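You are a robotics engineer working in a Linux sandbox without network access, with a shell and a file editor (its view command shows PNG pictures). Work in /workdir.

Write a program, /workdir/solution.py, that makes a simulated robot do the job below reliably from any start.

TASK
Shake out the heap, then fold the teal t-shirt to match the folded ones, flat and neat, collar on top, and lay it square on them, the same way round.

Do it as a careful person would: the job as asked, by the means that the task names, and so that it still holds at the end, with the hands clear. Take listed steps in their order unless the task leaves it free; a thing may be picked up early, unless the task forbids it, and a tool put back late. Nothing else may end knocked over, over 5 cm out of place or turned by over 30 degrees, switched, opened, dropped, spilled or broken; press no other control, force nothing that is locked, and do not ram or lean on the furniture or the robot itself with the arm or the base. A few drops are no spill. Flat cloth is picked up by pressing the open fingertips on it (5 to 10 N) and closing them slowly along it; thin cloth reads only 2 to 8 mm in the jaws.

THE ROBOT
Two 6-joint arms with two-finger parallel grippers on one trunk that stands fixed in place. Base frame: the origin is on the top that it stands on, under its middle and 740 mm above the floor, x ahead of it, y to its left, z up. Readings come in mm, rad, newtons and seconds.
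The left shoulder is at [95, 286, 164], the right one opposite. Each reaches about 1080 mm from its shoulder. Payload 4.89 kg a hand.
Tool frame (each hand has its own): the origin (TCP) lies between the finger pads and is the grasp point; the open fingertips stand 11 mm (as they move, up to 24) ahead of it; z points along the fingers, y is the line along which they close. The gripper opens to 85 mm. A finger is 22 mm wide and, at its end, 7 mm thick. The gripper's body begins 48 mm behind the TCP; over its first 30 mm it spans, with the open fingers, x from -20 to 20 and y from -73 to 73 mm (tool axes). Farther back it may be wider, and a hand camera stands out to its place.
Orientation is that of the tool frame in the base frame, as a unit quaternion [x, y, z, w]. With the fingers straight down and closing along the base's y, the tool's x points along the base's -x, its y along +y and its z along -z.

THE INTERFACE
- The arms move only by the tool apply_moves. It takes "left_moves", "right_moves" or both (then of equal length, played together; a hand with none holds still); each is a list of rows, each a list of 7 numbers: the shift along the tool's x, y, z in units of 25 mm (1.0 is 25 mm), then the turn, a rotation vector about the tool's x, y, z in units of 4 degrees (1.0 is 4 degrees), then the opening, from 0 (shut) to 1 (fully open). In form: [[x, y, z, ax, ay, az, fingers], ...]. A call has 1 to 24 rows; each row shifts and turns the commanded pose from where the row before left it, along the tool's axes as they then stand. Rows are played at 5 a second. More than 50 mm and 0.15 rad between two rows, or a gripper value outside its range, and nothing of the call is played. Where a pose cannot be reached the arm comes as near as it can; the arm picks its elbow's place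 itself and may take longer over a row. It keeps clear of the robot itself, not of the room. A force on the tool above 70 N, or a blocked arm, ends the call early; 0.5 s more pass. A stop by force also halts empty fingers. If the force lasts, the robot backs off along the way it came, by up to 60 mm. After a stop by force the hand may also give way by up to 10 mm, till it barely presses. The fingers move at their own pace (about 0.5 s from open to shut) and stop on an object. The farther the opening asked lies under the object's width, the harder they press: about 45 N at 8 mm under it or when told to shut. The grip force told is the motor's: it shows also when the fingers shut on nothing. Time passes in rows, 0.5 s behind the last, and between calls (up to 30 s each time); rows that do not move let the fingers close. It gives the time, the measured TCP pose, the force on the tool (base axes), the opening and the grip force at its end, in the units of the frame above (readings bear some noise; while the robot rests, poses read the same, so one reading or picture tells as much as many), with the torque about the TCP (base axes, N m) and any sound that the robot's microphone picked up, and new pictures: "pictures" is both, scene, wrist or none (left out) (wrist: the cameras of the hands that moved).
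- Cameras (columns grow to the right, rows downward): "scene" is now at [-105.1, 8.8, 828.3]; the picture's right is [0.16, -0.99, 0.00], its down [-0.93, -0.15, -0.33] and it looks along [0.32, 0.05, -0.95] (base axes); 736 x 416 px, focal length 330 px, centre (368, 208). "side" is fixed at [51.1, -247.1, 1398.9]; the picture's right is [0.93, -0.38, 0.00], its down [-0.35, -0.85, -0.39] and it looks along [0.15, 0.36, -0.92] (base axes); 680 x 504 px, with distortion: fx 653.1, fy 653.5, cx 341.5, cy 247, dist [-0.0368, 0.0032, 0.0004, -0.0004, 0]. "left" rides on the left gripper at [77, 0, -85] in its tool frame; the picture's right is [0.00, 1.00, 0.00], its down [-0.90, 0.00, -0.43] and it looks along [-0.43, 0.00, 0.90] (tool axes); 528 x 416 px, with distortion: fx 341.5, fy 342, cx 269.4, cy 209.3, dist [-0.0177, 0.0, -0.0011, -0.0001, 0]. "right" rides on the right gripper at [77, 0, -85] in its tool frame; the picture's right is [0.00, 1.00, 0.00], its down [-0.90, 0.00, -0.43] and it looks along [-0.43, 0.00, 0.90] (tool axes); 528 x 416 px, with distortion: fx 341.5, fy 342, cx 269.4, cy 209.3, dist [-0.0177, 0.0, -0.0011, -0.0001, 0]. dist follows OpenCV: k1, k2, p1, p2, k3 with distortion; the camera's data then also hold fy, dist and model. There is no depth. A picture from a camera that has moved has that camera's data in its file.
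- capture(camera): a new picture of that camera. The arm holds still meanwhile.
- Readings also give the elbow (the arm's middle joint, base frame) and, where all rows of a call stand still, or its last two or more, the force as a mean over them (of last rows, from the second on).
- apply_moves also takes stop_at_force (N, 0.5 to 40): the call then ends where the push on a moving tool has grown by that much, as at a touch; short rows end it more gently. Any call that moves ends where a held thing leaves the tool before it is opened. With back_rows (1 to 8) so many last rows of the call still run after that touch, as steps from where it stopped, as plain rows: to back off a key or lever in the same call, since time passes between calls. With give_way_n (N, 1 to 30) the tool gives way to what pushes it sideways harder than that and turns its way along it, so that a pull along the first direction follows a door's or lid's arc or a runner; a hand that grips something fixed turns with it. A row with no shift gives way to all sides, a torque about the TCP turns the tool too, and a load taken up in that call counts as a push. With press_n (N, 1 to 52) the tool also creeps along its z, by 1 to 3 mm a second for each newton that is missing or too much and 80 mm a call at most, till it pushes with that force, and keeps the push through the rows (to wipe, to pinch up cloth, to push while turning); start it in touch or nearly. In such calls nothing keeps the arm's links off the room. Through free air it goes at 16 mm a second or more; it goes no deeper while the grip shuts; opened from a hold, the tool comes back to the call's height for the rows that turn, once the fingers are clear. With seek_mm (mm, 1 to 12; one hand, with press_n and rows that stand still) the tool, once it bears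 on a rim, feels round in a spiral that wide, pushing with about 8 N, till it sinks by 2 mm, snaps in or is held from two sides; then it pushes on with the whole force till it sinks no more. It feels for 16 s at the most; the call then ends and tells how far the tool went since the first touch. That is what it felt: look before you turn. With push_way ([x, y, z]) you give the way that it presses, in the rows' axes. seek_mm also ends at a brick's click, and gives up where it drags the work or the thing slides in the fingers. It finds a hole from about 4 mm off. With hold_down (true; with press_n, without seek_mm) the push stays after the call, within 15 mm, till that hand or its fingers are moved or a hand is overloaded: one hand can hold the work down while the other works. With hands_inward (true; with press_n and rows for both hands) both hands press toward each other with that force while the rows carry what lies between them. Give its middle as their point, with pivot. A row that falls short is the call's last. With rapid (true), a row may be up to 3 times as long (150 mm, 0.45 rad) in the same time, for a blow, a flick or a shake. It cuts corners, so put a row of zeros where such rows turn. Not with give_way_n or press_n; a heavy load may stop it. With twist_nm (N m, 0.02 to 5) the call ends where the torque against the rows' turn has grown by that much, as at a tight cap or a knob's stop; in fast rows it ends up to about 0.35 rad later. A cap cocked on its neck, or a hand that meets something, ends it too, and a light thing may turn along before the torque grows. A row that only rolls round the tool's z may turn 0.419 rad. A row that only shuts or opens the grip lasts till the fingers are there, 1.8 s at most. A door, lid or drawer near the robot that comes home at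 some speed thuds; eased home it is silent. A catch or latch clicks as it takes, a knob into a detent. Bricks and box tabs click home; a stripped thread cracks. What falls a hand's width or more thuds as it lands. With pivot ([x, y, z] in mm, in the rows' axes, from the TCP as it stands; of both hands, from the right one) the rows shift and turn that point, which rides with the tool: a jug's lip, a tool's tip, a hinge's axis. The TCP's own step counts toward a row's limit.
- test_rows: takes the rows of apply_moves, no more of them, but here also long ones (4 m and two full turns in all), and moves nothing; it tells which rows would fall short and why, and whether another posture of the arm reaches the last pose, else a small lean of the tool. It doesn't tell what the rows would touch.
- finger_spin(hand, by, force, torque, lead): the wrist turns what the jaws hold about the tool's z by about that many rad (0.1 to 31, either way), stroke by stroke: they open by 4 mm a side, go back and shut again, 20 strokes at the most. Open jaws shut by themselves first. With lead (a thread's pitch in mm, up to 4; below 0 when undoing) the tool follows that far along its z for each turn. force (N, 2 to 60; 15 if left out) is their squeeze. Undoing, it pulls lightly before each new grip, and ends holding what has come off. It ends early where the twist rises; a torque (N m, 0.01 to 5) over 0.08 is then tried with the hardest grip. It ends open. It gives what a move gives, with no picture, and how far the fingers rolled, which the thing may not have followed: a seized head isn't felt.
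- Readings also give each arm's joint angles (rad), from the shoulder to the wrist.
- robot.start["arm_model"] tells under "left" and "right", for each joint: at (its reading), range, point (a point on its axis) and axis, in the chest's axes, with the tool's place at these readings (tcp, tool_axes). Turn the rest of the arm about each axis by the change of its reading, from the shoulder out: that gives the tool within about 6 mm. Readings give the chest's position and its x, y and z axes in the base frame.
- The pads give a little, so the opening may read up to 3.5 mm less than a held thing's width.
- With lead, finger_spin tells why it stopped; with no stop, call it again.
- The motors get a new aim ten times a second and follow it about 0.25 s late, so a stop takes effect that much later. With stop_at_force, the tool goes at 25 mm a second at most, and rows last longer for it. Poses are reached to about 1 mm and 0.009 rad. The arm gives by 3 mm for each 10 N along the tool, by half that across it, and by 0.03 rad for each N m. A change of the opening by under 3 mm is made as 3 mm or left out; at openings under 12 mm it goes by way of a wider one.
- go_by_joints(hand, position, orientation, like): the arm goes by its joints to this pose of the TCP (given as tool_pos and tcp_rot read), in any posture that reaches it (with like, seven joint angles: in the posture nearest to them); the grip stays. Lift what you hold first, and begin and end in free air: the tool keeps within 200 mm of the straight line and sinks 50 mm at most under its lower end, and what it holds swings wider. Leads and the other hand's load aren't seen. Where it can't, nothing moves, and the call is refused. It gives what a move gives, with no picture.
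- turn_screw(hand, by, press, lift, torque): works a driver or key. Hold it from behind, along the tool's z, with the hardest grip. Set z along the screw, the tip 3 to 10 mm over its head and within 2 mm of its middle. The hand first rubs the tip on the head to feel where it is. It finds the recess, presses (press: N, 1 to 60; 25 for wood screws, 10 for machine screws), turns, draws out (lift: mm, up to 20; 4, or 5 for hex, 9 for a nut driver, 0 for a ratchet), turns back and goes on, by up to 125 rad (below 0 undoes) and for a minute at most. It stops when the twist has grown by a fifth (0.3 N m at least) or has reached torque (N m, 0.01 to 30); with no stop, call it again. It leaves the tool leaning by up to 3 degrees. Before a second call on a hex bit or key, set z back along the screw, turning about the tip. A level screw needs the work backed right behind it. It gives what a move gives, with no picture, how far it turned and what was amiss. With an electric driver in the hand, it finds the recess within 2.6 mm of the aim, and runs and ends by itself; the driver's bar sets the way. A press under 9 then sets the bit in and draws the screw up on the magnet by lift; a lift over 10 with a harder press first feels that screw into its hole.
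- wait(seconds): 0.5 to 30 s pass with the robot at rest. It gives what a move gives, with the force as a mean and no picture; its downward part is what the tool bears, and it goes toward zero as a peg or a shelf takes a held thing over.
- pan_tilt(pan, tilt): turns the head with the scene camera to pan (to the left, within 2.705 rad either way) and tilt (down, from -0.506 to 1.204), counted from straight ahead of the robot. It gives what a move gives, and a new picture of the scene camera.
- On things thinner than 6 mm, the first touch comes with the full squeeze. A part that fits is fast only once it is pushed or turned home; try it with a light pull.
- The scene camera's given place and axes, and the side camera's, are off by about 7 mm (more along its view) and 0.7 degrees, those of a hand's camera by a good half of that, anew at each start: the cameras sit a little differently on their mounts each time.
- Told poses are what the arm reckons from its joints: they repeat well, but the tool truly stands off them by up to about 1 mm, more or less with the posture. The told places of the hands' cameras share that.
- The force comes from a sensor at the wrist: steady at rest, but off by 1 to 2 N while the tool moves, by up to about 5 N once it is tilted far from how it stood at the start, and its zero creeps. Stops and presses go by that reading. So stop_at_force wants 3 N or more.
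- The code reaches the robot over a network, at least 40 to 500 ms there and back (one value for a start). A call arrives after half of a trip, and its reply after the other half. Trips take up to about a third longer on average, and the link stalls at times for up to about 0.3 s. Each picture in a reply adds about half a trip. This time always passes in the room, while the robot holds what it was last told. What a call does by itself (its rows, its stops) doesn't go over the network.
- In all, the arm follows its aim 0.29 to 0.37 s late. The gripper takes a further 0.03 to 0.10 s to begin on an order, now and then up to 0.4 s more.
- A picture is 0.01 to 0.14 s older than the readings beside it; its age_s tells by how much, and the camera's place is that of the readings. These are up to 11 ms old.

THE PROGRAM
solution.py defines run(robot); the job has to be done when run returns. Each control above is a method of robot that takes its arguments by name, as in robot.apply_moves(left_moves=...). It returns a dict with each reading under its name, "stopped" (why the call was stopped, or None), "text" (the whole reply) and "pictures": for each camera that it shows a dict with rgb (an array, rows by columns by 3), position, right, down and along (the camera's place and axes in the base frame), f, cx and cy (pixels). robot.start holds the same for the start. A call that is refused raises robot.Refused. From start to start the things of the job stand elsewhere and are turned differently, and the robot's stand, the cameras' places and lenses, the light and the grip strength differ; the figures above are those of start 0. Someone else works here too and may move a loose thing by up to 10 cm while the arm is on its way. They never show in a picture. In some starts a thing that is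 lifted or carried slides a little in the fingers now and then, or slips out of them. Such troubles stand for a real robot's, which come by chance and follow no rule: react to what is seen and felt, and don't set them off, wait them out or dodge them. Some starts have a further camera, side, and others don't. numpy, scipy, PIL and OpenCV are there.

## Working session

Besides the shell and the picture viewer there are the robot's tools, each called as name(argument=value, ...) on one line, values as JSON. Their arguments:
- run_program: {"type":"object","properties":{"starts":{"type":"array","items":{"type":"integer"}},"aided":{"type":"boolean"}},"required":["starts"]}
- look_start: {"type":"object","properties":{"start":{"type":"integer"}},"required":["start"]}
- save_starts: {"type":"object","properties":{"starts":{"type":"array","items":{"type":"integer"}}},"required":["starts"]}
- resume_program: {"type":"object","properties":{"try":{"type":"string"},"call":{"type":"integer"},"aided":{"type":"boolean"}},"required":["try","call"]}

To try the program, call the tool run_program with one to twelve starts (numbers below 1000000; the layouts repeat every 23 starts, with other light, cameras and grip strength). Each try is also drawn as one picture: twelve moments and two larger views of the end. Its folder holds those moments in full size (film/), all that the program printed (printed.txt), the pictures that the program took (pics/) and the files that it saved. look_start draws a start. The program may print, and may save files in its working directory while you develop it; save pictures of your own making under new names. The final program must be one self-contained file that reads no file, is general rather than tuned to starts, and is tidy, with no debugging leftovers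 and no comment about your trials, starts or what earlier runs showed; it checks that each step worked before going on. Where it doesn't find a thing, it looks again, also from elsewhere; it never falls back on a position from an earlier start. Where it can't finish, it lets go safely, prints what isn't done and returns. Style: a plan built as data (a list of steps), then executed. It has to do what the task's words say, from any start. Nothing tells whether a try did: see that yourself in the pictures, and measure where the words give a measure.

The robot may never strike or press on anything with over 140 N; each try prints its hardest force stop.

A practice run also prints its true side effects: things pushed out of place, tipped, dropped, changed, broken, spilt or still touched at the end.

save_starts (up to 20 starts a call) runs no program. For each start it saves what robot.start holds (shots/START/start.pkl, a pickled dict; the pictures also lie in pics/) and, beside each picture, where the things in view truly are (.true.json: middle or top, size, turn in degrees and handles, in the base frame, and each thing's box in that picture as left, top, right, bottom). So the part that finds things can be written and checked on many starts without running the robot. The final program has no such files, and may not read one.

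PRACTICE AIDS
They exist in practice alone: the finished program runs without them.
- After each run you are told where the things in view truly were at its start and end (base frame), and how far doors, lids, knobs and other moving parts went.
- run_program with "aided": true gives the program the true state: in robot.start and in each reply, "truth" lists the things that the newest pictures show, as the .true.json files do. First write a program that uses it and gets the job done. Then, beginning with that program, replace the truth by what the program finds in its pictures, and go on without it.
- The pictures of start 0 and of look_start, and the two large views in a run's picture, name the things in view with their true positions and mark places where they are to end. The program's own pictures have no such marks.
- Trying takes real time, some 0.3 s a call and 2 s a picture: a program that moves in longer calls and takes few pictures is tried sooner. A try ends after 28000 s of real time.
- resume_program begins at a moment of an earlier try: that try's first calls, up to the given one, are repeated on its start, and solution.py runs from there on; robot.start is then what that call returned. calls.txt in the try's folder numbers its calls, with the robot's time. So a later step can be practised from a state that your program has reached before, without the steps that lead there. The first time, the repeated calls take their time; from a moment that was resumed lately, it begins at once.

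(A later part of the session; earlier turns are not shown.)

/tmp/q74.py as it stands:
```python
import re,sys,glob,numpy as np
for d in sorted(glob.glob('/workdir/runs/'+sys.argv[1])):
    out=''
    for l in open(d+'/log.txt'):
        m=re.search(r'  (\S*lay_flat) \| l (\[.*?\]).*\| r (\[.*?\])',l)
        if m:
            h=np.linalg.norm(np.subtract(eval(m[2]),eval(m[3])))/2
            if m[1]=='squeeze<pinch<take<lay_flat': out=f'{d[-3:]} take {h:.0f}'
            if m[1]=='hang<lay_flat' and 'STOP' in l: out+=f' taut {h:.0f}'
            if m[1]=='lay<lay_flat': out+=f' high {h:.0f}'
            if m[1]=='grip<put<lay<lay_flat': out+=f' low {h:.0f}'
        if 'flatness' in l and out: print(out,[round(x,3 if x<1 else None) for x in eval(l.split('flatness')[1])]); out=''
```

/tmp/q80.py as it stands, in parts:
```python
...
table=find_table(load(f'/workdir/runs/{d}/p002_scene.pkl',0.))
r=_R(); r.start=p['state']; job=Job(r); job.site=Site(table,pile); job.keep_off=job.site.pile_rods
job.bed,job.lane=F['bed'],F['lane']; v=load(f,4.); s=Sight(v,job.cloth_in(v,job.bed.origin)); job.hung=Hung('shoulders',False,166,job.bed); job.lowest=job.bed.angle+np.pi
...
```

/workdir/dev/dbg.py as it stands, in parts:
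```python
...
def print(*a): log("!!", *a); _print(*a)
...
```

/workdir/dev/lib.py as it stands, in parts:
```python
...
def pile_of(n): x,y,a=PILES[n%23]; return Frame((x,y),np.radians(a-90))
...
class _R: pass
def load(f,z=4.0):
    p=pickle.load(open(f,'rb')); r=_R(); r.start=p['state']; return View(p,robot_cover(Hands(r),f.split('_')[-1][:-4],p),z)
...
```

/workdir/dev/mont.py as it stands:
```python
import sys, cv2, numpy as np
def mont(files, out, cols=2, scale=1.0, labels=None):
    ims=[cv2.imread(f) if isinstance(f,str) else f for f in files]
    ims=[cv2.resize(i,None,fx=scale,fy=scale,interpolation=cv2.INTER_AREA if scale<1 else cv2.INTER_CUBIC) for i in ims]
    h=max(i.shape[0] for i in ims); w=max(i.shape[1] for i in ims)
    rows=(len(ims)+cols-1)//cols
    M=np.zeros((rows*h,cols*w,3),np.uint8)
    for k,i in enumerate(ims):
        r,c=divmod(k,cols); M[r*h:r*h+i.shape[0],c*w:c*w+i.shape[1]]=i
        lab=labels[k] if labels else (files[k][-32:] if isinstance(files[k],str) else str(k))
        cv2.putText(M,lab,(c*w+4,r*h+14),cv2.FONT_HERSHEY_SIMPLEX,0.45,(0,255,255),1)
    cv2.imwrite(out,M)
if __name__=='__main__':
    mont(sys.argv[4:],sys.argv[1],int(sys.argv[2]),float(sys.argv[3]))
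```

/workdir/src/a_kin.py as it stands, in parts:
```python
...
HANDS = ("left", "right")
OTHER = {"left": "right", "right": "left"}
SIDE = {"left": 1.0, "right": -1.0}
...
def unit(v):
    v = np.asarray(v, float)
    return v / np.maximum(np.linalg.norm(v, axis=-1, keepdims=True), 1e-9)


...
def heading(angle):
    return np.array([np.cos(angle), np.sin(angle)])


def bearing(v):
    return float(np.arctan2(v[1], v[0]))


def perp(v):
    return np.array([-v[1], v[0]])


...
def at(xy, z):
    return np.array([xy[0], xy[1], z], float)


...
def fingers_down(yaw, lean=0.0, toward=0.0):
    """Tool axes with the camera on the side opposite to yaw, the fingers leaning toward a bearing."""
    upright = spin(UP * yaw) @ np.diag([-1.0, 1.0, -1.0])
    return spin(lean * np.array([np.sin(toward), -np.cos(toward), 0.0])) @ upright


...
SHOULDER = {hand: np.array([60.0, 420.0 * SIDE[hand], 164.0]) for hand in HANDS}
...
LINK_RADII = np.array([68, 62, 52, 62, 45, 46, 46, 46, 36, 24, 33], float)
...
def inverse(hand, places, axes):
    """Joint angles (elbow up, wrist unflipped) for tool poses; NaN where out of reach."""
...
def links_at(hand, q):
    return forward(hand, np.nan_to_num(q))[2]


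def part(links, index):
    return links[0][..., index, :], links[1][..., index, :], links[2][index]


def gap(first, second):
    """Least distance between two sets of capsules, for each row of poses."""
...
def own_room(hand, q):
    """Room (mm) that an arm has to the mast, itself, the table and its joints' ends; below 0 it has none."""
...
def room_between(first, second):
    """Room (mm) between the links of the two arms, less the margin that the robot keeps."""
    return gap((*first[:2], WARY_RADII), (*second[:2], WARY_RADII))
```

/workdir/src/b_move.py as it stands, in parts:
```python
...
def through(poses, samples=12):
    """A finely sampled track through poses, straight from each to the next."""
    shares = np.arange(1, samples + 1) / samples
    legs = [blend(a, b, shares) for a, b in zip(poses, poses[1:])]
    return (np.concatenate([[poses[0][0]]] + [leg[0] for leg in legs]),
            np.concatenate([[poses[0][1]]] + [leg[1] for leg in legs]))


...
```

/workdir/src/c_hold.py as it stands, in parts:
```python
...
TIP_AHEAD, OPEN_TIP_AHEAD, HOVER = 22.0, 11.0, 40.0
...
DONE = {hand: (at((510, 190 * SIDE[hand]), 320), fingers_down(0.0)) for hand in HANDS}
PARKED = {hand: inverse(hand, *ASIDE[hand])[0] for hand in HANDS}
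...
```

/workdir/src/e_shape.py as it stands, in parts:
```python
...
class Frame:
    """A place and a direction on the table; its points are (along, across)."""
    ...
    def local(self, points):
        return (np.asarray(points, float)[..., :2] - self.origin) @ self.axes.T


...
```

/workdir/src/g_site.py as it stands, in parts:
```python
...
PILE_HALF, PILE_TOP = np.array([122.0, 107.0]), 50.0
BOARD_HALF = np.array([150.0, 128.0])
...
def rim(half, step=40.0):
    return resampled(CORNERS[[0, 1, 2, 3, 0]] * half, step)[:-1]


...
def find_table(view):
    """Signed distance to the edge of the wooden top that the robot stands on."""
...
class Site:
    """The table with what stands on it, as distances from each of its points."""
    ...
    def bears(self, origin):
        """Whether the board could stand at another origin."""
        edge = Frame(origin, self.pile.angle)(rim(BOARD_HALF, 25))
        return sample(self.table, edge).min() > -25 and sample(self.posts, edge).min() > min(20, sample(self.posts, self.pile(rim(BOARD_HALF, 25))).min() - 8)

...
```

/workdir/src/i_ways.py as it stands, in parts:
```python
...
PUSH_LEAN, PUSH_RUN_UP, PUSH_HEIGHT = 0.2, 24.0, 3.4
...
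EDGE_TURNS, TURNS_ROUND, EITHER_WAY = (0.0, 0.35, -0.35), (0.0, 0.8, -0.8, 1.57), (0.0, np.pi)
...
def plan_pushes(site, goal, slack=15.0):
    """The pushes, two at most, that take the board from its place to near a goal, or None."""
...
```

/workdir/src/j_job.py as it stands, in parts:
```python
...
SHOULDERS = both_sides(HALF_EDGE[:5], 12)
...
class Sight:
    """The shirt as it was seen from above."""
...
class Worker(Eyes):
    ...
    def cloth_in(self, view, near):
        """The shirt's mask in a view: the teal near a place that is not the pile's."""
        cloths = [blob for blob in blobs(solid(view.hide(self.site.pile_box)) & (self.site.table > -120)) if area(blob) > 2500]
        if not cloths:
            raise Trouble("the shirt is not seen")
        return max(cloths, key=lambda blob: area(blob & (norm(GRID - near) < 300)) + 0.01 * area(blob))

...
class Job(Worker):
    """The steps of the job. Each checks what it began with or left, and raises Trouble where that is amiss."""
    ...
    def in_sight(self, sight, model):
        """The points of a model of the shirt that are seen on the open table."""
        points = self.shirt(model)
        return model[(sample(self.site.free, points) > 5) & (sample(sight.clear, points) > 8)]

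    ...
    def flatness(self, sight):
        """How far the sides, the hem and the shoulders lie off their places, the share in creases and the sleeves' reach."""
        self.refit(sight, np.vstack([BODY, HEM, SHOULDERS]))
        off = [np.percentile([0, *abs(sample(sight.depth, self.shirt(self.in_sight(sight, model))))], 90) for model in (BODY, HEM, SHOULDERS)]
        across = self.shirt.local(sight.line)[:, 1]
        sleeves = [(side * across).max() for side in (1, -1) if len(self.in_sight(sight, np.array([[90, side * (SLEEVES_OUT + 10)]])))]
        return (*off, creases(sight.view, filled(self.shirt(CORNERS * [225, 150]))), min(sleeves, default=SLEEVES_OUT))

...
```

View /workdir/dev/a.png

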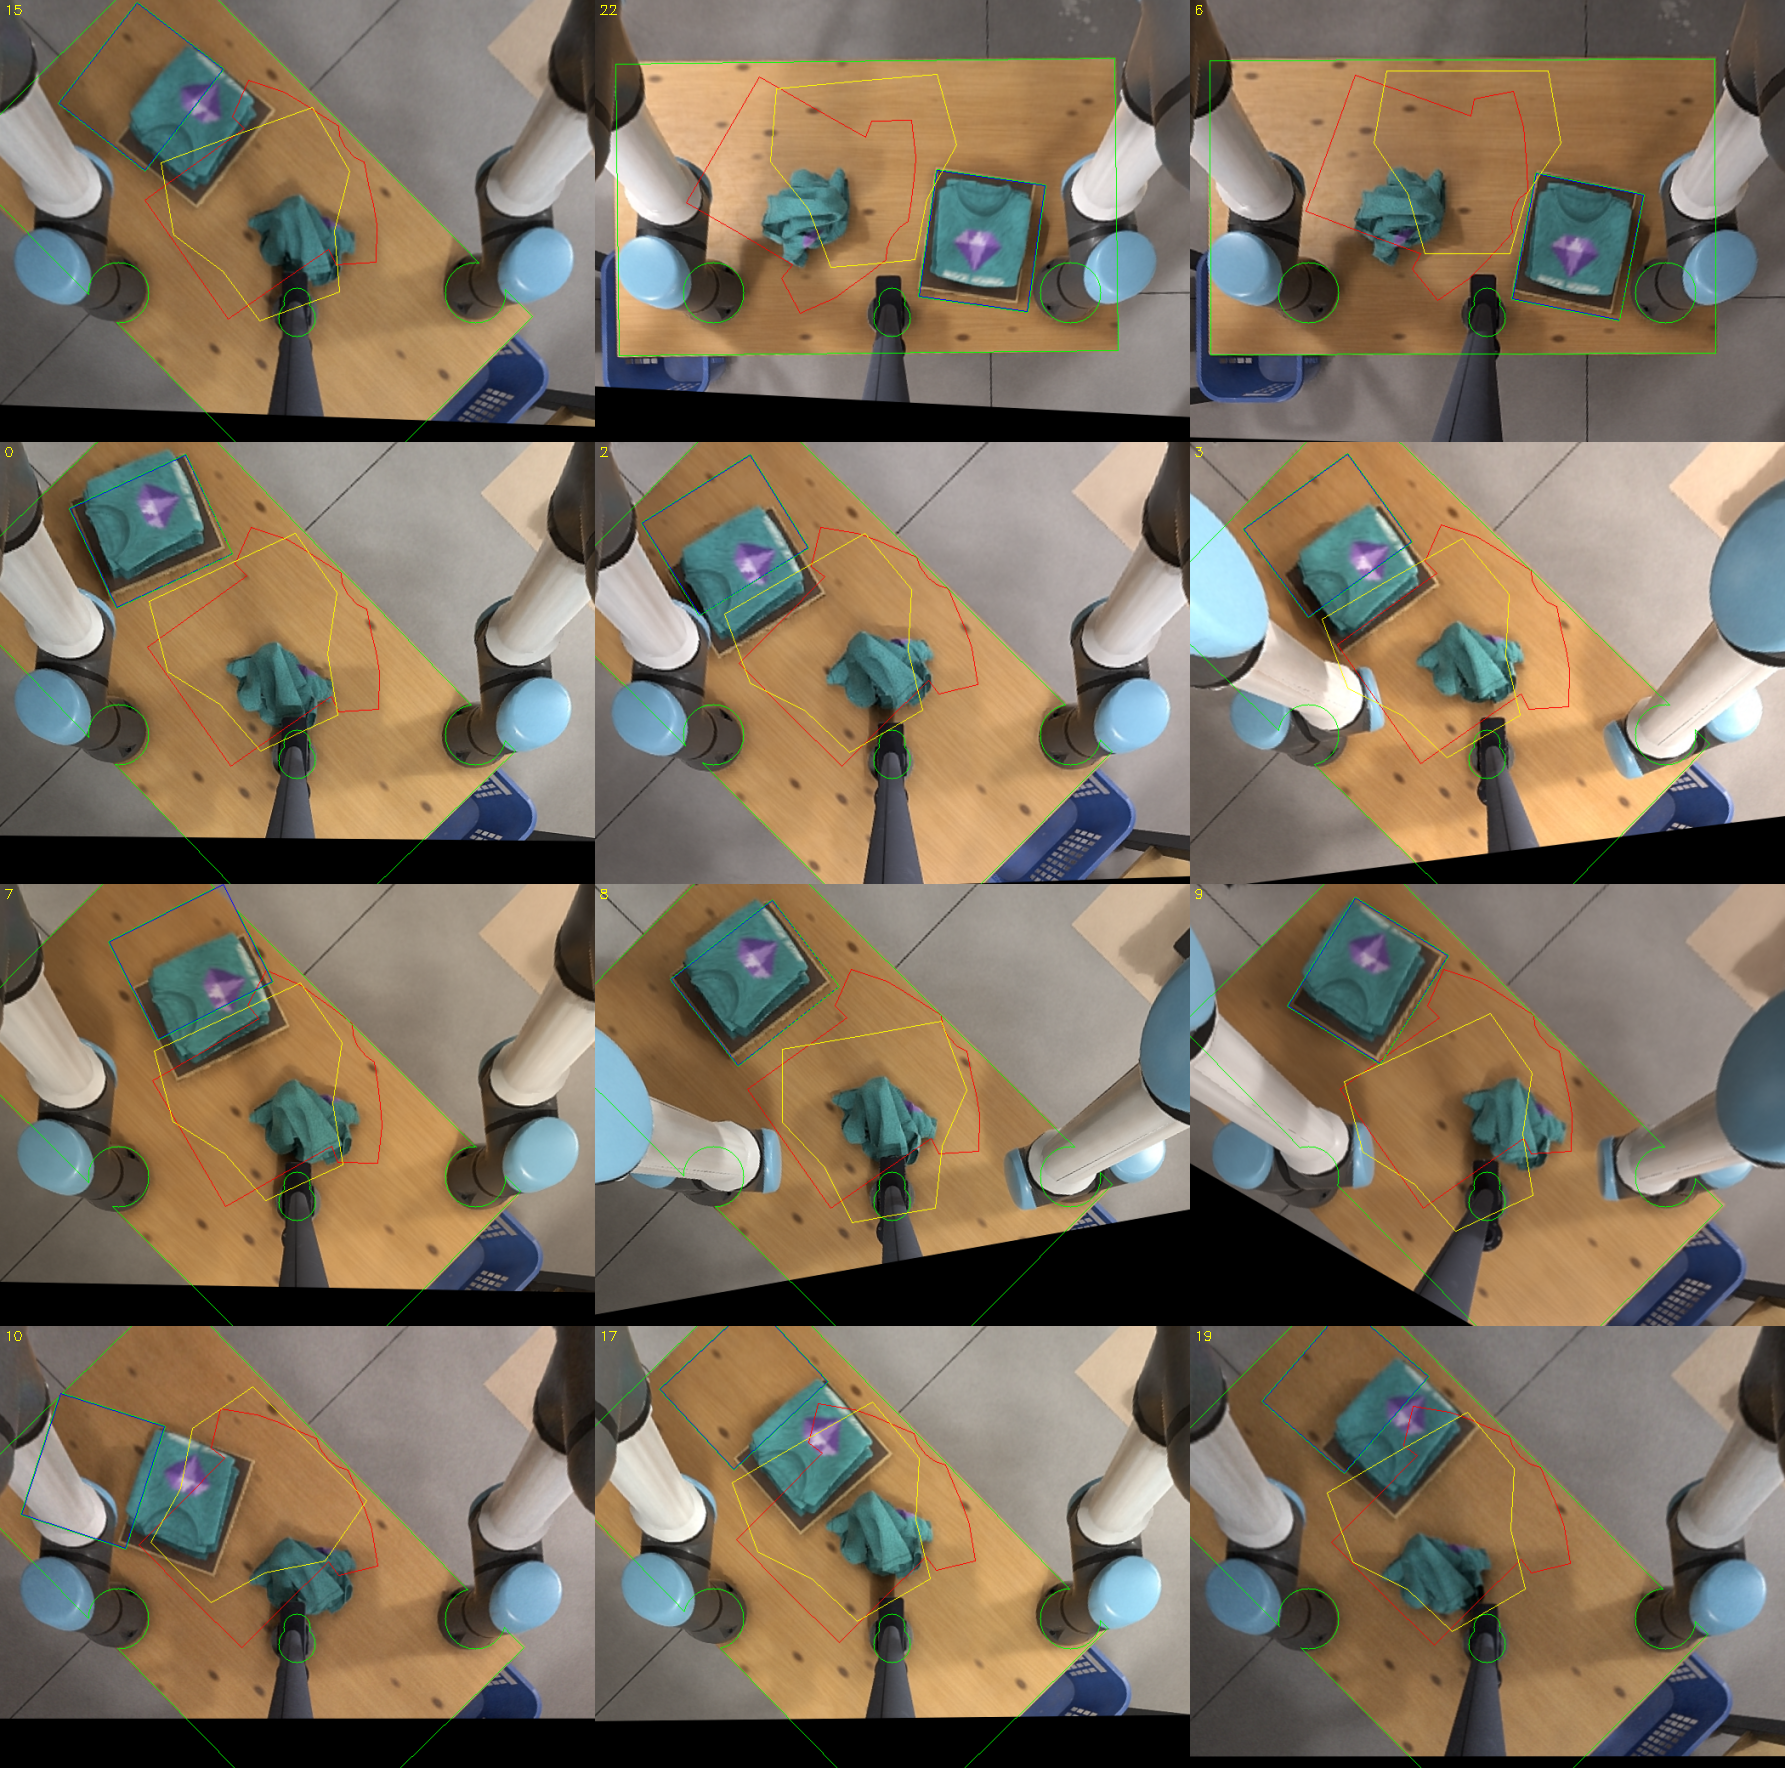

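```bash
cd /workdir; sed -i "s/r.start=p\['state'\]; job=Job(r)/r.start=dict(p['state'],pictures=pickle.load(open('\/workdir\/shots\/0\/start.pkl','rb'))['pictures']); job=Job(r)/" /tmp/q80.py; OMP_NUM_THREADS=1 python3 /tmp/q80.py 027_start199 224 2>&1 | tail -20; sed -n 208,214p runs/027_start202/log.txt | cut -c1-330; grep -h "push\|move_board" runs/027_start186/log.txt | cut -c1-200 | grep -v "look<" | head -30; grep -n "LEAST_ROOM =\|LEAST_ROOM," src/*.py | head -3
```

```text
bed [294.  70.] -50.0 lane [234.  70.] 20.0
neck (276, 3.2942504518225704) None hem (2.121733426750346, 692, 170)
hem [[238.0, 308.0], [17.0, 79.0]] [[np.float64(0.0), np.float64(0.7853981633974483), np.float64(1.5707963267948966)], [np.float64(-0.0), np.float64(-0.7853981633974483), np.float64(-1.5707963267948966)]] False
hem [[17.0, 79.0], [238.0, 308.0]] [[np.float64(-0.0), np.float64(-0.7853981633974483), np.float64(-1.5707963267948966)], [np.float64(0.0), np.float64(0.7853981633974483), np.float64(1.5707963267948966)]] False
     flatness [7.842, 4.502, 10.142, 0.006, 225.992]
#137 t=357.6 real=2108 cpu=88  travel<approach<pinch<fold<fold_side | l [331, -374, 44] F[-0.1, 0.3, 0.2] w42.9 | r [17, -212, 48] F[1.7, -0.6, -0.6] w42.4
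#138 t=358.6 real=2111 cpu=88  approach<pinch<fold<fold_side | l [328, -374, 4] F[-0.2, -0.5, 1.9] w42.9 | r [18, -210, 8] F[1.0, -1.2, -0.7] w42.4
#139 t=360.7 real=2127 cpu=88  squeeze<pinch<fold<fold_side | l [334, -360, 6] F[-0.1, 0.4, 2.6] w4.8 | r [24, -196, 8] F[1.3, -1.3, 0.6] w3.2 STOP stopped in row 7 (right hand): the force on the tool passed its limit  Q [1.07, 0.96, 0.96, 1.92, 1.57, 0.73] [1.61, -0.12, 2.66, 2.35, 1.99, -1.15]
#140 t=364.6 real=2157 cpu=88  put<fold<fold_side | l [398, -181, 14] F[-0.6, -0.9, -0.2] w4.0 | r [57, -108, 15] F[-2.1, 1.0, 1.7] w3.2
#141 t=365.8 real=2164 cpu=88  grip<put<fold<fold_side | l [398, -181, 15] F[-1.0, -1.7, 0.7] w33.9 | r [57, -107, 15] F[-1.8, 1.4, 0.2] w33.9
#142 t=367.0 real=2170 cpu=88  put<fold<fold_side | l [408, -157, 81] F[0.1, -1.1, -0.8] w33.9 | r [66, -84, 81] F[-2.5, 2.6, -1.4] w34.4
#21 t=73.5 real=1029 cpu=207  travel<push<move_board<make_room | l [513, 190, 119] F[-0.7, -0.8, 0.5] w85.1 | r [230, -770, 305] F[-0.2, -0.3, 0.3] w85.1
#22 t=74.7 real=1030 cpu=207  push<move_board<make_room | l [512, 192, 63] F[-0.7, -0.6, 0.6] w85.1
#23 t=78.3 real=1032 cpu=207  push<move_board<make_room | l [511, 191, -7] F[0.2, -0.7, 0.2] w85.1
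#24 t=87.0 real=1041 cpu=207  push<move_board<make_room | l [410, 359, -7] F[2.2, -4.5, 0.5] w85.1
#25 t=88.4 real=1043 cpu=207  push<move_board<make_room | l [426, 335, 118] F[-0.6, -0.6, 0.3] w85.1
     move_board goal [328. 490.] now [329. 492.] 301.0 home 301.1
     move_board goal [421. 336.] now [324. 478.] 302.4 home 301.1
!! push the pile back: the board is not back in its place
     move_board goal [421. 336.] now [322. 479.] 302.5 home 301.1
!! push the pile back: the board is not back in its place
#243 t=683.4 real=4189 cpu=468  travel<push<move_board<put_back | l [233, 633, 120] F[-0.2, 0.9, -0.6] w85.1 | r [230, -768, 306] F[-0.5, 0.5, 1.0] w85.1
#244 t=684.6 real=4194 cpu=468  push<move_board<put_back | l [233, 633, 62] F[-0.6, 1.4, -0.2] w85.1
#245 t=688.2 real=4208 cpu=468  push<move_board<put_back | l [233, 632, -8] F[-0.4, 1.1, -0.2] w85.1
#246 t=696.8 real=4237 cpu=468  push<move_board<put_back | l [335, 463, -7] F[-2.9, 5.4, 0.3] w85.1
#247 t=698.4 real=4242 cpu=468  push<move_board<put_back | l [320, 488, 119] F[-0.7, 1.5, -0.9] w85.1
     move_board goal [421. 336.] now [420. 335.] 300.9 home 301.1
src/b_move.py:6:LEAST_ROOM = 8.0
src/i_ways.py:223:    way, best = unit(shift), (LEAST_ROOM, None)
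```

```bash
cd /workdir; cat > /tmp/q81.py <<'E'
exec(open('/workdir/dev/lib.py').read())
def rooms(site,origin,shift,lean,off=0,top=130):
    way=unit(shift); edge=origin-abs(site.pile.axes@way)@BOARD_HALF*way+off*perp(way)
    start,end=edge-PUSH_RUN_UP*way,edge+shift-5*way; out=[]
    for hand,flip in itertools.product(HANDS,EITHER_WAY):
        axes=fingers_down(bearing(way)+flip,lean,bearing(way))
        poses=[(at(spot,height)-OPEN_TIP_AHEAD*axes[:,2],axes) for spot,height in((start,top),(start,PUSH_HEIGHT),(end,PUSH_HEIGHT),(end-15*way,15),(end-30*way,top))]
        q=inverse(hand,*through(poses,6))
        room=min(own_room(hand,q).min(),room_between(links_at(hand,q),links_at(OTHER[hand],PARKED[OTHER[hand]])).min())
        out.append(round(room) if np.abs(np.diff(q,axis=0)).max()<1 else None)
    return out
table=find_table(load('/workdir/runs/027_start186/p002_scene.pkl',0.))
for o in([324,478],[322,479],[329,492],[326,484],[310,470]):
    site=Site(table,Frame(o,np.radians(301.1))); goal=np.array([421,336.]); l=site.pile.local(goal)
    print(o,l.round(),plan_pushes(site,goal) is not None,plan_pushes(site,goal,30.) is not None)
    for lean in(0.2,0.0,0.4): print('   ',lean,rooms(site,site.pile.origin,l[0]*site.pile.axes[0],lean),site.bears(site.pile.origin+l[0]*site.pile.axes[0]))
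E
OMP_NUM_THREADS=1 python3 /tmp/q81.py; sed -n 1,60p src/b_move.py | grep -n "def fingers_down" -A8; grep -n "def fingers_down" -A8 src/a_kin.py; grep -n "def own_room" -A25 src/a_kin.py
```

```text
[324, 478] [172.  10.] False False
    0.2 [7, 7, None, None] True
    0.0 [4, 4, None, None] True
    0.4 [6, 6, None, None] True
[322, 479] [174.  11.] False False
    0.2 [6, 6, None, None] True
    0.0 [2, 2, None, None] True
    0.4 [5, 5, None, None] True
[329, 492] [181.  -2.] True True
    0.2 [18, 18, None, None] True
    0.0 [15, 15, None, None] True
    0.4 [16, 16, None, None] True
[326, 484] [176.   5.] True True
    0.2 [12, 12, None, None] True
    0.0 [8, 8, None, None] True
    0.4 [10, 10, None, None] True
[310, 470] [172.  26.] False False
    0.2 [-7, -7, None, None] True
    0.0 [-11, -11, None, None] True
    0.4 [-13, -13, None, None] True
51:def fingers_down(yaw, lean=0.0, toward=0.0):
52-    """Tool axes with the camera on the side opposite to yaw, the fingers leaning toward a bearing."""
53-    upright = spin(UP * yaw) @ np.diag([-1.0, 1.0, -1.0])
54-    return spin(lean * np.array([np.sin(toward), -np.cos(toward), 0.0])) @ upright
55-
56-
57-# ---------------------------------------------------------------- the arms' model
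58-
59-UPPER_ARM, FOREARM, WRIST_OFFSET, WRIST_LINK, TOOL_LENGTH = 425.0, 392.0, 134.0, 100.0, 242.0
151:def own_room(hand, q):
152-    """Room (mm) that an arm has to the mast, itself, the table and its joints' ends; below 0 it has none."""
153-    q = np.atleast_2d(q)
154-    valid = np.isfinite(q).all(1)
155-    q = np.where(valid[:, None], q, 0.0)
156-    links = links_at(hand, q)
157-    lowest = np.minimum(links[0][:, 3:10, 2], links[1][:, 3:10, 2]) - LINK_RADII[3:10]
158-    joints = np.minimum(q - JOINT_LOW, JOINT_HIGH - q).min(1)
159-    wrist = (links[1][:, 6] - SHOULDER[hand]) * [1, 1, 0]
160-    wrist_out = np.copysign(norm(wrist), (wrist * arm_plane(hand, -SIDE[hand] * q[:, 0])[0]).sum(1))
161-    room = np.min([gap(part(links, slice(2, 11)), MAST) - 6,
162-                   gap(part(links, slice(5, 11)), part(links, slice(0, 3))) - 14,
163-                   gap(part(links, slice(8, 10)), part(links, slice(1, 3))) - 36,
164-                   gap(part(links, slice(8, 11)), part(links, slice(4, 5))),
165-                   lowest[:, :4].min(1) - 50, lowest[:, 4:].min(1) + 30, wrist_out - WRIST_OFFSET - 12,
166-                   400 * (joints - 0.04), 300 * (q[:, 2] - 0.25), 200 * (np.sin(q[:, 4]) - 0.25)], 0)
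167-    return np.where(valid, room, -1e3)
168-
169-
170-def room_between(first, second):
171-    """Room (mm) between the links of the two arms, less the margin that the robot keeps."""
172-    return gap((*first[:2], WARY_RADII), (*second[:2], WARY_RADII))
```

```bash
cd /workdir; cat > /tmp/q82.py <<'E'
exec(open('/workdir/dev/lib.py').read())
def body(pile,z=85):
    P=np.array([at(p,z) for p in pile(rim(PILE_HALF+8,15))]+[at(pile.origin,z)]); return (P,P,np.zeros(len(P)))
print(LINK_RADII)
for n in range(23):
    pile=pile_of(n); B=body(pile); h='left' if pile.origin[1]>0 else 'right'
    g=lambda pose,sl=slice(1,11): gap(part(links_at(h,inverse(h,*pose)),sl),B)[0]
    out='%2d DONE %.0f base %.0f |'%(n,g(DONE[h]),g(DONE[h],slice(0,1)))
    for a in range(-70,171,20):
        a=np.radians(a)*SIDE[h]; pose=(at(SHOULDER[h][:2]+380*heading(a),330),fingers_down(a))
        out+=' %.0f'%g(pose)+('!' if own_room(h,inverse(h,*pose))[0]<15 else '')
    if g(DONE[h])<100: print(out)
E
OMP_NUM_THREADS=1 python3 /tmp/q82.py; sed -n 60,150p src/a_kin.py
```

```text
[68. 62. 52. 62. 45. 46. 46. 46. 36. 24. 33.]
 1 DONE 80 base 63 | 91 90 78 54 24 17 20 43 74 88 91 91! 91!
 4 DONE 63 base 29 | 63 63 62 38 18 17 17 19 31 47 59 63! 63!
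 5 DONE 22 base 17 | 45 33 21 17 17 17 27 53 54 54 54 54! 54!
 6 DONE 17 base 40 | 39 20 17 17 17 17 23 51 72 72 72 72! 72!
14 DONE 70 base 52 | 82 82 68 43 21 17 17 17 18 35 70 82! 82!
18 DONE 83 base 54 | 83 83 83 83 63 30 18 17 17 17 20 44! 72!
21 DONE 98 base 83 | 108 108 96 68 34 17 17 19 29 55 96 108! 108!
22 DONE 17 base 40 | 44 24 17 17 17 17 26 57 72 72 72 72! 72!
SHOULDER = {hand: np.array([60.0, 420.0 * SIDE[hand], 164.0]) for hand in HANDS}
JOINT_LOW = np.array([-2.82, -1.52, 0.035, -1.01, -2.82, -2.91])
JOINT_HIGH = np.array([2.82, 1.81, 2.83, 4.62, 2.82, 2.91])
LINK_RADII = np.array([68, 62, 52, 62, 45, 46, 46, 46, 36, 24, 33], float)
WARY_RADII = LINK_RADII + 8 + 30 * np.isin(np.arange(11), (1, 2))
MAST = (np.array([[0, 0, 0], [40, 0, 165], [0, 0, 170], [-130, -30, 830]], float),
        np.array([[0, 0, 160], [-70, 0, 165], [-120, 0, 780], [-130, 30, 830]], float),
        np.array([42, 36, 24, 65], float))


def arm_plane(hand, yaw):
    zero = np.zeros_like(yaw)
    ahead = np.stack([np.cos(yaw), np.sin(yaw), zero], -1)
    return ahead, SIDE[hand] * np.stack([np.sin(yaw), -np.cos(yaw), zero], -1)


def forward(hand, q):
    """Tool places, tool axes and link capsules for rows of six joint angles."""
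    q = np.atleast_2d(q)
    ahead, inward = arm_plane(hand, -SIDE[hand] * q[:, 0])

    def tilted(angle):
        return np.sin(angle)[:, None] * ahead + np.cos(angle)[:, None] * UP

    base = SHOULDER[hand] + 0 * ahead
    elbow = base + UPPER_ARM * tilted(q[:, 1])
    wrist1 = elbow + FOREARM * tilted(q[:, 1] + q[:, 2])
    pitch = q[:, 1] + q[:, 2] - q[:, 3]
    link = tilted(pitch + np.pi / 2)
    wrist2 = wrist1 + WRIST_OFFSET * inward
    wrist3 = wrist2 + WRIST_LINK * link
    z = -np.sin(q[:, 4:5]) * tilted(pitch) + np.cos(q[:, 4:5]) * inward
    roll = -SIDE[hand] * q[:, 5:6]
    x = -np.cos(roll) * link - np.sin(roll) * np.cross(z, link)
    y = np.cross(z, x)
    tcp = wrist3 + TOOL_LENGTH * z
    ends = [(base * [1, 1, 0], base + 30 * UP), (base, base + 150 * inward),
            (base + 138 * inward, elbow + 138 * inward), (elbow + 153 * inward, elbow + 7 * inward),
            (elbow + 7 * inward, wrist1 + 7 * inward), (wrist1 - 10 * inward, wrist2),
            (wrist2 - 15 * link, wrist3), (wrist3 - 15 * z, tcp - 115 * z),
            (tcp - 45 * y - 58 * z, tcp + 45 * y - 58 * z), (tcp + 30 * x - 120 * z, tcp + 78 * x - 90 * z),
            (tcp - 50 * z, tcp + 8 * z)]
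    links = (np.stack([a for a, _ in ends], 1), np.stack([b for _, b in ends], 1), LINK_RADII)
    return tcp, np.stack([x, y, z], -1), links


def inverse(hand, places, axes):
    """Joint angles (elbow up, wrist unflipped) for tool poses; NaN where out of reach."""
    places, axes = np.reshape(places, (-1, 3)), np.reshape(axes, (-1, 3, 3))
    side, z = SIDE[hand], axes[:, :, 2]
    w = places - TOOL_LENGTH * z - SHOULDER[hand]
    with np.errstate(invalid="ignore"):
        yaw = np.arctan2(w[:, 1], w[:, 0]) + side * np.arcsin(WRIST_OFFSET / norm(w[:, :2]))
        ahead, inward = arm_plane(hand, yaw)
        swing = np.arccos(np.clip((z * inward).sum(1), -1, 1))
        pitch = np.arctan2(-(z * ahead).sum(1), -z[:, 2])
        link = np.cos(pitch)[:, None] * ahead - np.sin(pitch)[:, None] * UP
        out = (w * ahead).sum(1) - WRIST_LINK * np.cos(pitch)
        high = w[:, 2] + WRIST_LINK * np.sin(pitch)
        elbow = np.arccos((out ** 2 + high ** 2 - UPPER_ARM ** 2 - FOREARM ** 2) / (2 * UPPER_ARM * FOREARM))
        lift = np.arctan2(out, high) - np.arctan2(FOREARM * np.sin(elbow), UPPER_ARM + FOREARM * np.cos(elbow))
        x = axes[:, :, 0]
        roll = np.arctan2(-(x * np.cross(z, link)).sum(1), -(x * link).sum(1))
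    return np.stack([-side * yaw, lift, elbow, lift + elbow - pitch, swing, -side * roll], 1)


def links_at(hand, q):
    return forward(hand, np.nan_to_num(q))[2]


def part(links, index):
    return links[0][..., index, :], links[1][..., index, :], links[2][index]


def gap(first, second):
    """Least distance between two sets of capsules, for each row of poses."""
    p, d1 = first[0][..., :, None, :], (first[1] - first[0])[..., :, None, :]
    q, d2 = second[0][..., None, :, :], (second[1] - second[0])[..., None, :, :]
    r = p - q

    def dot(u, v):
        return np.einsum("...i,...i->...", u, v)

    a, e, b, c, f = dot(d1, d1) + 1e-6, dot(d2, d2) + 1e-6, dot(d1, d2), dot(d1, r), dot(d2, r)
    s = np.clip((b * f - c * e) / np.maximum(a * e - b * b, 1e-6), 0, 1)
    t = np.clip((b * s + f) / e, 0, 1)
    s = np.clip((b * t - c) / a, 0, 1)
    apart = norm(r + s[..., None] * d1 - t[..., None] * d2) - first[2][:, None] - second[2][None, :]
    return apart.min((-1, -2))
```

```bash
cd /workdir; cat > /tmp/q83.py <<'E'
exec(open('/workdir/dev/lib.py').read())
import re
def fr(t): return None if t is None else Frame(t[:2],t[2])
pics=pickle.load(open('/workdir/shots/0/start.pkl','rb'))['pictures']
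for d in sorted(glob.glob('/workdir/runs/'+sys.argv[1])):
    log=open(d+'/log.txt').read(); table=find_table(load(d+'/p002_scene.pkl',0.)); last=-9
    for m in re.finditer(r'#(\d+) t=\S+ real=\S+ cpu=\S+ (left|right) look<see<check_flat',log):
        n=int(m[1])
        if n<last+4: continue
        last=n; f=f'{d}/p{n:03d}_{m[2]}.pkl'; p=pickle.load(open(f,'rb')); F={k:fr(v) for k,v in p['frames'].items()}
        r=_R(); r.start=dict(p['state'],pictures=pics); job=Job(r); job.site=Site(table,fr(p['pile'])); job.bed=job.shirt=F['bed']
        v=load(f,4.); s=Sight(v,job.cloth_in(v,job.bed.origin))
        try: fl=job.flatness(s)
        except Trouble as e: print(d[-3:],n,e); continue
        L=job.shirt.local(s.line); mid=L[abs(L[:,1])<90,0]
        nxt=re.search(r'\n(!! check that|#\d+ [^\n]*fold_side)',log[m.end():])
        print(d[-3:],n,[round(x,3 if x<1 else None) for x in fl],'top %.0f hem %.0f len %.0f'%(mid.max(),mid.min(),np.ptp(mid)),'seen',len(job.in_sight(s,SHOULDERS)),'/',len(SHOULDERS),'OK' if nxt and 'fold_side' in nxt[1] else '')
E
OMP_NUM_THREADS=1 python3 /tmp/q83.py '027_*' > /tmp/o1 & OMP_NUM_THREADS=1 python3 /tmp/q83.py '026_*' > /tmp/o2; wait; cat /tmp/o1; echo; cat /tmp/o2; grep -n "HALF_EDGE =" -A3 src/*.py
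```

```text
185 143 [5, 3, 5, 0.022, 213] top 232 hem -241 len 473 seen 20 / 28 OK
186 101 [5, 4, 22, 0.015, 211] top 232 hem -238 len 470 seen 21 / 28 
186 113 [3, 4, 21, 0.004, 213] top 228 hem -238 len 466 seen 28 / 28 
186 200 [4, 3, 9, 0.021, 206] top 235 hem -239 len 473 seen 28 / 28 OK
189 172 [9, 15, 70, 0.051, 217] top 161 hem -243 len 403 seen 13 / 28 
189 184 [7, 3, 69, 0.023, 231] top 157 hem -242 len 399 seen 7 / 28 
189 208 [4, 4, 13, 0.005, 209] top 231 hem -241 len 472 seen 28 / 28 OK
190 76 [11, 9, 15, 0.068, 210] top 226 hem -237 len 463 seen 28 / 28 
190 88 [4, 7, 8, 0.023, 223] top 226 hem -238 len 464 seen 28 / 28 OK
191 75 [3, 7, 20, 0.023, 221] top 233 hem -238 len 471 seen 28 / 28 
191 127 [5, 5, 89, 0.075, 199] top 161 hem -242 len 402 seen 9 / 28 
191 175 [2, 4, 11, 0.017, 209] top 234 hem -241 len 474 seen 24 / 28 OK
192 88 [7, 6, np.float64(0.0), 0.062, 177] top 168 hem -244 len 412 seen 0 / 28 
192 100 [3, 4, np.float64(0.0), 0.07, 191] top 119 hem -242 len 361 seen 0 / 28 
192 124 [3, 3, 5, 0.022, 216] top 232 hem -240 len 472 seen 25 / 28 OK
194 89 [4, 2, 4, 0.011, 231] top 234 hem -241 len 476 seen 19 / 28 OK
199 224 [5, 7, 35, 0.036, 191] top 219 hem -238 len 457 seen 22 / 28 
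201 107 [2, 2, 12, 0.023, 213] top 233 hem -241 len 474 seen 28 / 28 OK
202 136 [8, 5, 10, 0.006, 226] top 242 hem -244 len 486 seen 28 / 28 OK
203 91 [6, 3, 4, 0.001, 233] top 235 hem -242 len 477 seen 28 / 28 OK
203 232 [5, 4, 4, 0.006, 227] top 232 hem -241 len 473 seen 28 / 28 OK
203 334 [9, 8, 7, 0.012, 220] top 235 hem -249 len 483 seen 28 / 28 OK
206 148 [7, 7, 30, 0.049, 216] top 223 hem -238 len 462 seen 28 / 28 
206 160 [10, 8, 14, 0.06, 205] top 227 hem -239 len 466 seen 28 / 28 
206 184 [8, 10, 25, 0.089, 206] top 215 hem -238 len 454 seen 28 / 28 
206 196 [8, 13, 20, 0.071, 212] top 223 hem -238 len 461 seen 28 / 28 
206 220 [22, 13, 63, 0.107, 199] top 168 hem -242 len 410 seen 28 / 28 
206 244 [20, 11, 66, 0.093, 202] top 164 hem -241 len 405 seen 28 / 28 
206 268 [23, 15, 63, 0.098, 193] top 170 hem -244 len 415 seen 28 / 28 
206 292 [46, 27, 64, 0.137, 198] top 174 hem -244 len 418 seen 28 / 28 
206 316 [15, 11, 60, 0.11, 200] top 169 hem -242 len 411 seen 28 / 28 
206 340 [14, 10, 55, 0.092, 208] top 176 hem -241 len 416 seen 28 / 28 
206 364 [14, 13, 64, 0.091, 219] top 170 hem -242 len 412 seen 28 / 28 
206 388 [16, 10, 62, 0.113, 214] top 172 hem -241 len 414 seen 27 / 28 

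161 90 [4, 2, 2, 0.037, 248] top 235 hem -241 len 477 seen 22 / 28 OK
162 102 [3, 6, 9, 0.03, 216] top 229 hem -239 len 468 seen 22 / 28 OK
162 208 [6, 3, 7, 0.012, 196] top 238 hem -242 len 480 seen 24 / 28 OK
162 320 [4, 4, 23, 0.018, 195] top 233 hem -239 len 472 seen 22 / 28 
165 90 [5, 3, 8, 0.001, 215] top 231 hem -239 len 470 seen 28 / 28 OK
166 114 [5, 3, 7, 0.005, 223] top 237 hem -242 len 480 seen 28 / 28 OK
167 74 [18, 20, 17, 0.094, 190] top 226 hem -240 len 466 seen 28 / 28 
167 86 [7, 6, 82, 0.073, 224] top 147 hem -241 len 388 seen 24 / 28 
167 98 [8, 12, 40, 0.083, 208] top 195 hem -239 len 434 seen 27 / 28 
167 122 [58, 15, 23, 0.091, 151] top 226 hem -249 len 475 seen 23 / 28 
167 146 [27, 17, 34, 0.065, 230] top 169 hem -246 len 414 seen 5 / 28 
167 206 [12, 11, 17, 0.063, 186] top 228 hem -245 len 472 seen 28 / 28 
167 230 [20, 11, 40, 0.103, 188] top 224 hem -240 len 464 seen 21 / 28 
167 242 [9, 6, 52, 0.066, 204] top 184 hem -241 len 425 seen 28 / 28 
167 266 [12, 11, 20, 0.083, 192] top 225 hem -240 len 466 seen 28 / 28 
167 278 [11, 15, 13, 0.067, 197] top 228 hem -240 len 468 seen 28 / 28 
167 290 [9, 10, 16, 0.058, 213] top 230 hem -241 len 470 seen 28 / 28 
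167 314 [18, 16, 43, 0.102, 192] top 189 hem -241 len 431 seen 27 / 28 
168 99 [5, 5, 42, 0.018, 197] top 217 hem -237 len 454 seen 25 / 28 
168 111 [4, 2, 36, 0.013, 198] top 202 hem -240 len 441 seen 5 / 28 
168 185 [6, 3, 10, 0.015, 195] top 231 hem -240 len 471 seen 7 / 28 OK
168 267 [8, 5, 6, 0.003, 221] top 228 hem -243 len 471 seen 17 / 28 OK
171 99 [4, 2, 15, 0.003, 234] top 229 hem -240 len 469 seen 20 / 28 OK
171 247 [4, 4, 47, 0.066, 201] top 191 hem -239 len 430 seen 28 / 28 
171 275 [7, 2, 11, 0.014, 211] top 237 hem -241 len 478 seen 24 / 28 OK
174 76 [30, 23, 19, 0.146, 175] top 178 hem -247 len 425 seen 3 / 28 
174 88 [6, 3, 78, 0.071, 194] top 181 hem -242 len 423 seen 28 / 28 
174 136 [5, 3, 9, 0.014, 196] top 233 hem -243 len 475 seen 28 / 28 OK
179 366 [4, 4, 15, 0.005, 225] top 231 hem -241 len 472 seen 8 / 28 OK
180 285 [5, 3, np.float64(0.0), 0.029, 180] top 186 hem -241 len 427 seen 0 / 28 OK
181 92 [21, 17, 10, 0.096, 217] top 227 hem -241 len 469 seen 18 / 28 
181 104 [49, 42, 15, 0.062, 198] top 225 hem -240 len 466 seen 19 / 28 
181 116 [25, 24, 15, 0.06, 204] top 223 hem -240 len 463 seen 18 / 28 
181 140 [6, 3, 13, 0.016, 226] top 240 hem -242 len 481 seen 28 / 28 OK
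183 62 [4, 6, 11, 0.029, 222] top 226 hem -240 len 466 seen 28 / 28 OK
183 193 [11, 11, 11, 0.046, 223] top 230 hem -242 len 473 seen 28 / 28 OK
183 309 [11, 7, 10, 0.049, 228] top 231 hem -243 len 474 seen 28 / 28 OK
src/e_shape.py:6:HALF_EDGE = np.array([[218, 0], [222, 30], [234, 52], [214, 100], [194, 147], [174, 190], [122, 262],
src/e_shape.py-7-                      [42, 213], [48, 173], [-100, 172], [-240, 171], [-240, 0]], float)
src/e_shape.py-8-EDGE = np.vstack([HALF_EDGE, HALF_EDGE[-2:0:-1] * [1, -1]])
src/e_shape.py-9-
```

```bash
cd /workdir; python3 /tmp/q74.py '026_start167'; python3 /tmp/q74.py '026_start183'; python3 /tmp/q74.py '023_start160'; grep -E "spread_once hung|^!!|flatness|neatness \[|fit_box" runs/026_start183/log.txt | cut -c1-120;  grep -E "spread_once hung|^!!|flatness|neatness \[|fit_box" runs/023_start160/log.txt | cut -c1-120 | tail -12; HALF=300 python3 dev/v2.py 8 0.66 'see<(check_flat)' 026_start167 026_start183 023_start160
```

```text
167 take 127 taut 150 high 128 low 127 [18, 20, 17, 0.094, 190]
167 take 163 taut 199 high 162 low 162 [7, 6, 82, 0.073, 224]
167 take 158 taut 195 high 159 low 158 [8, 12, 40, 0.083, 208]
167 take 112 taut 125 high 113 low 113 [58, 15, 23, 0.091, 151]
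167 take 120 taut 138 high 132 low 131 [27, 17, 34, 0.065, 230]
167 take 130 taut 149 high 132 low 131 [12, 11, 17, 0.063, 186]
167 take 125 taut 134 high 128 low 128 [20, 11, 40, 0.103, 188]
167 take 144 taut 169 high 145 low 142 [9, 6, 52, 0.066, 204]
167 take 130 taut 150 high 131 low 129 [12, 11, 20, 0.083, 192]
167 take 143 taut 162 high 143 low 142 [11, 15, 13, 0.067, 197]
167 take 161 taut 185 high 162 low 161 [9, 10, 16, 0.058, 213]
167 take 126 taut 152 high 128 low 127 [18, 16, 43, 0.102, 192]
183 take 152 taut 168 high 162 low 161 [4, 6, 11, 0.029, 222]
183 take 153 taut 169 high 163 low 163 [11, 11, 11, 0.046, 223]
183 take 156 taut 173 high 167 low 166 [11, 7, 10, 0.049, 228]
160 take 119 taut 134 high 129 low 128 [18, 12, 12, 0.097, 194]
160 take 158 taut 193 high 186 low 188 [4, 4, 4, 0.027, 240]
     spread_once hung ends 241 guesses 1
     spread_once hung hem 178 guesses 1
     flatness [4.281, 5.796, 11.499, 0.029, 222.047]
!! fold the right side in: no free way for the arms
!! fold the right side in: the cloth is not in the fingers
     fit_box [295. 227.] 212 size [454. 209.] out 25 in -21
!! fold it in half: the shirt is not folded square
!! shake out the heap: stopped in row 6 (left hand): the held thing left the tool; the commanded pose is now the measure
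     spread_once hung ends 254 guesses 1
     spread_once hung corners 256 guesses 2
     spread_once hung sleeves 254 guesses 3
     spread_once hung hem 185 guesses 3
     flatness [10.539, 10.581, 11.065, 0.046, 222.762]
     fit_box [280. 249.] 208 size [454. 201.] out 17 in -35
!! fold it in half: the shirt is not folded square
     spread_once hung ends 258 guesses 1
     spread_once hung sleeves 260 guesses 2
     spread_once hung hem 163 guesses 2
     spread_once hung shoulders 253 guesses 3
     spread_once hung hem 170 guesses 3
     flatness [10.937, 7.347, 10.379, 0.049, 228.279]
!! Not done: fold it in half; lay it on the pile; check it on the pile; push the pile back
!! fold the right side in: the arms have no room to take the cloth there
     spread_once hung far tips 238 toil 3
     spread_once hung near tips 147 toil 6
     spread_once hung far tips 219 toil 9
!! spread it out: the shirt is still tangled
     spread_once hung far tips 269 toil 3
     spread_once hung far tips 226 toil 6
     spread_once hung near tips 147 toil 9
     spread_once hung far tips 219 toil 12
     spread_once hung near tips 163 toil 15
!! spread it out: the shirt is still tangled
!! Not done: shake out the heap; push the pile aside if room is short; shake it out from a tip; spread it out; lay it fa
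```

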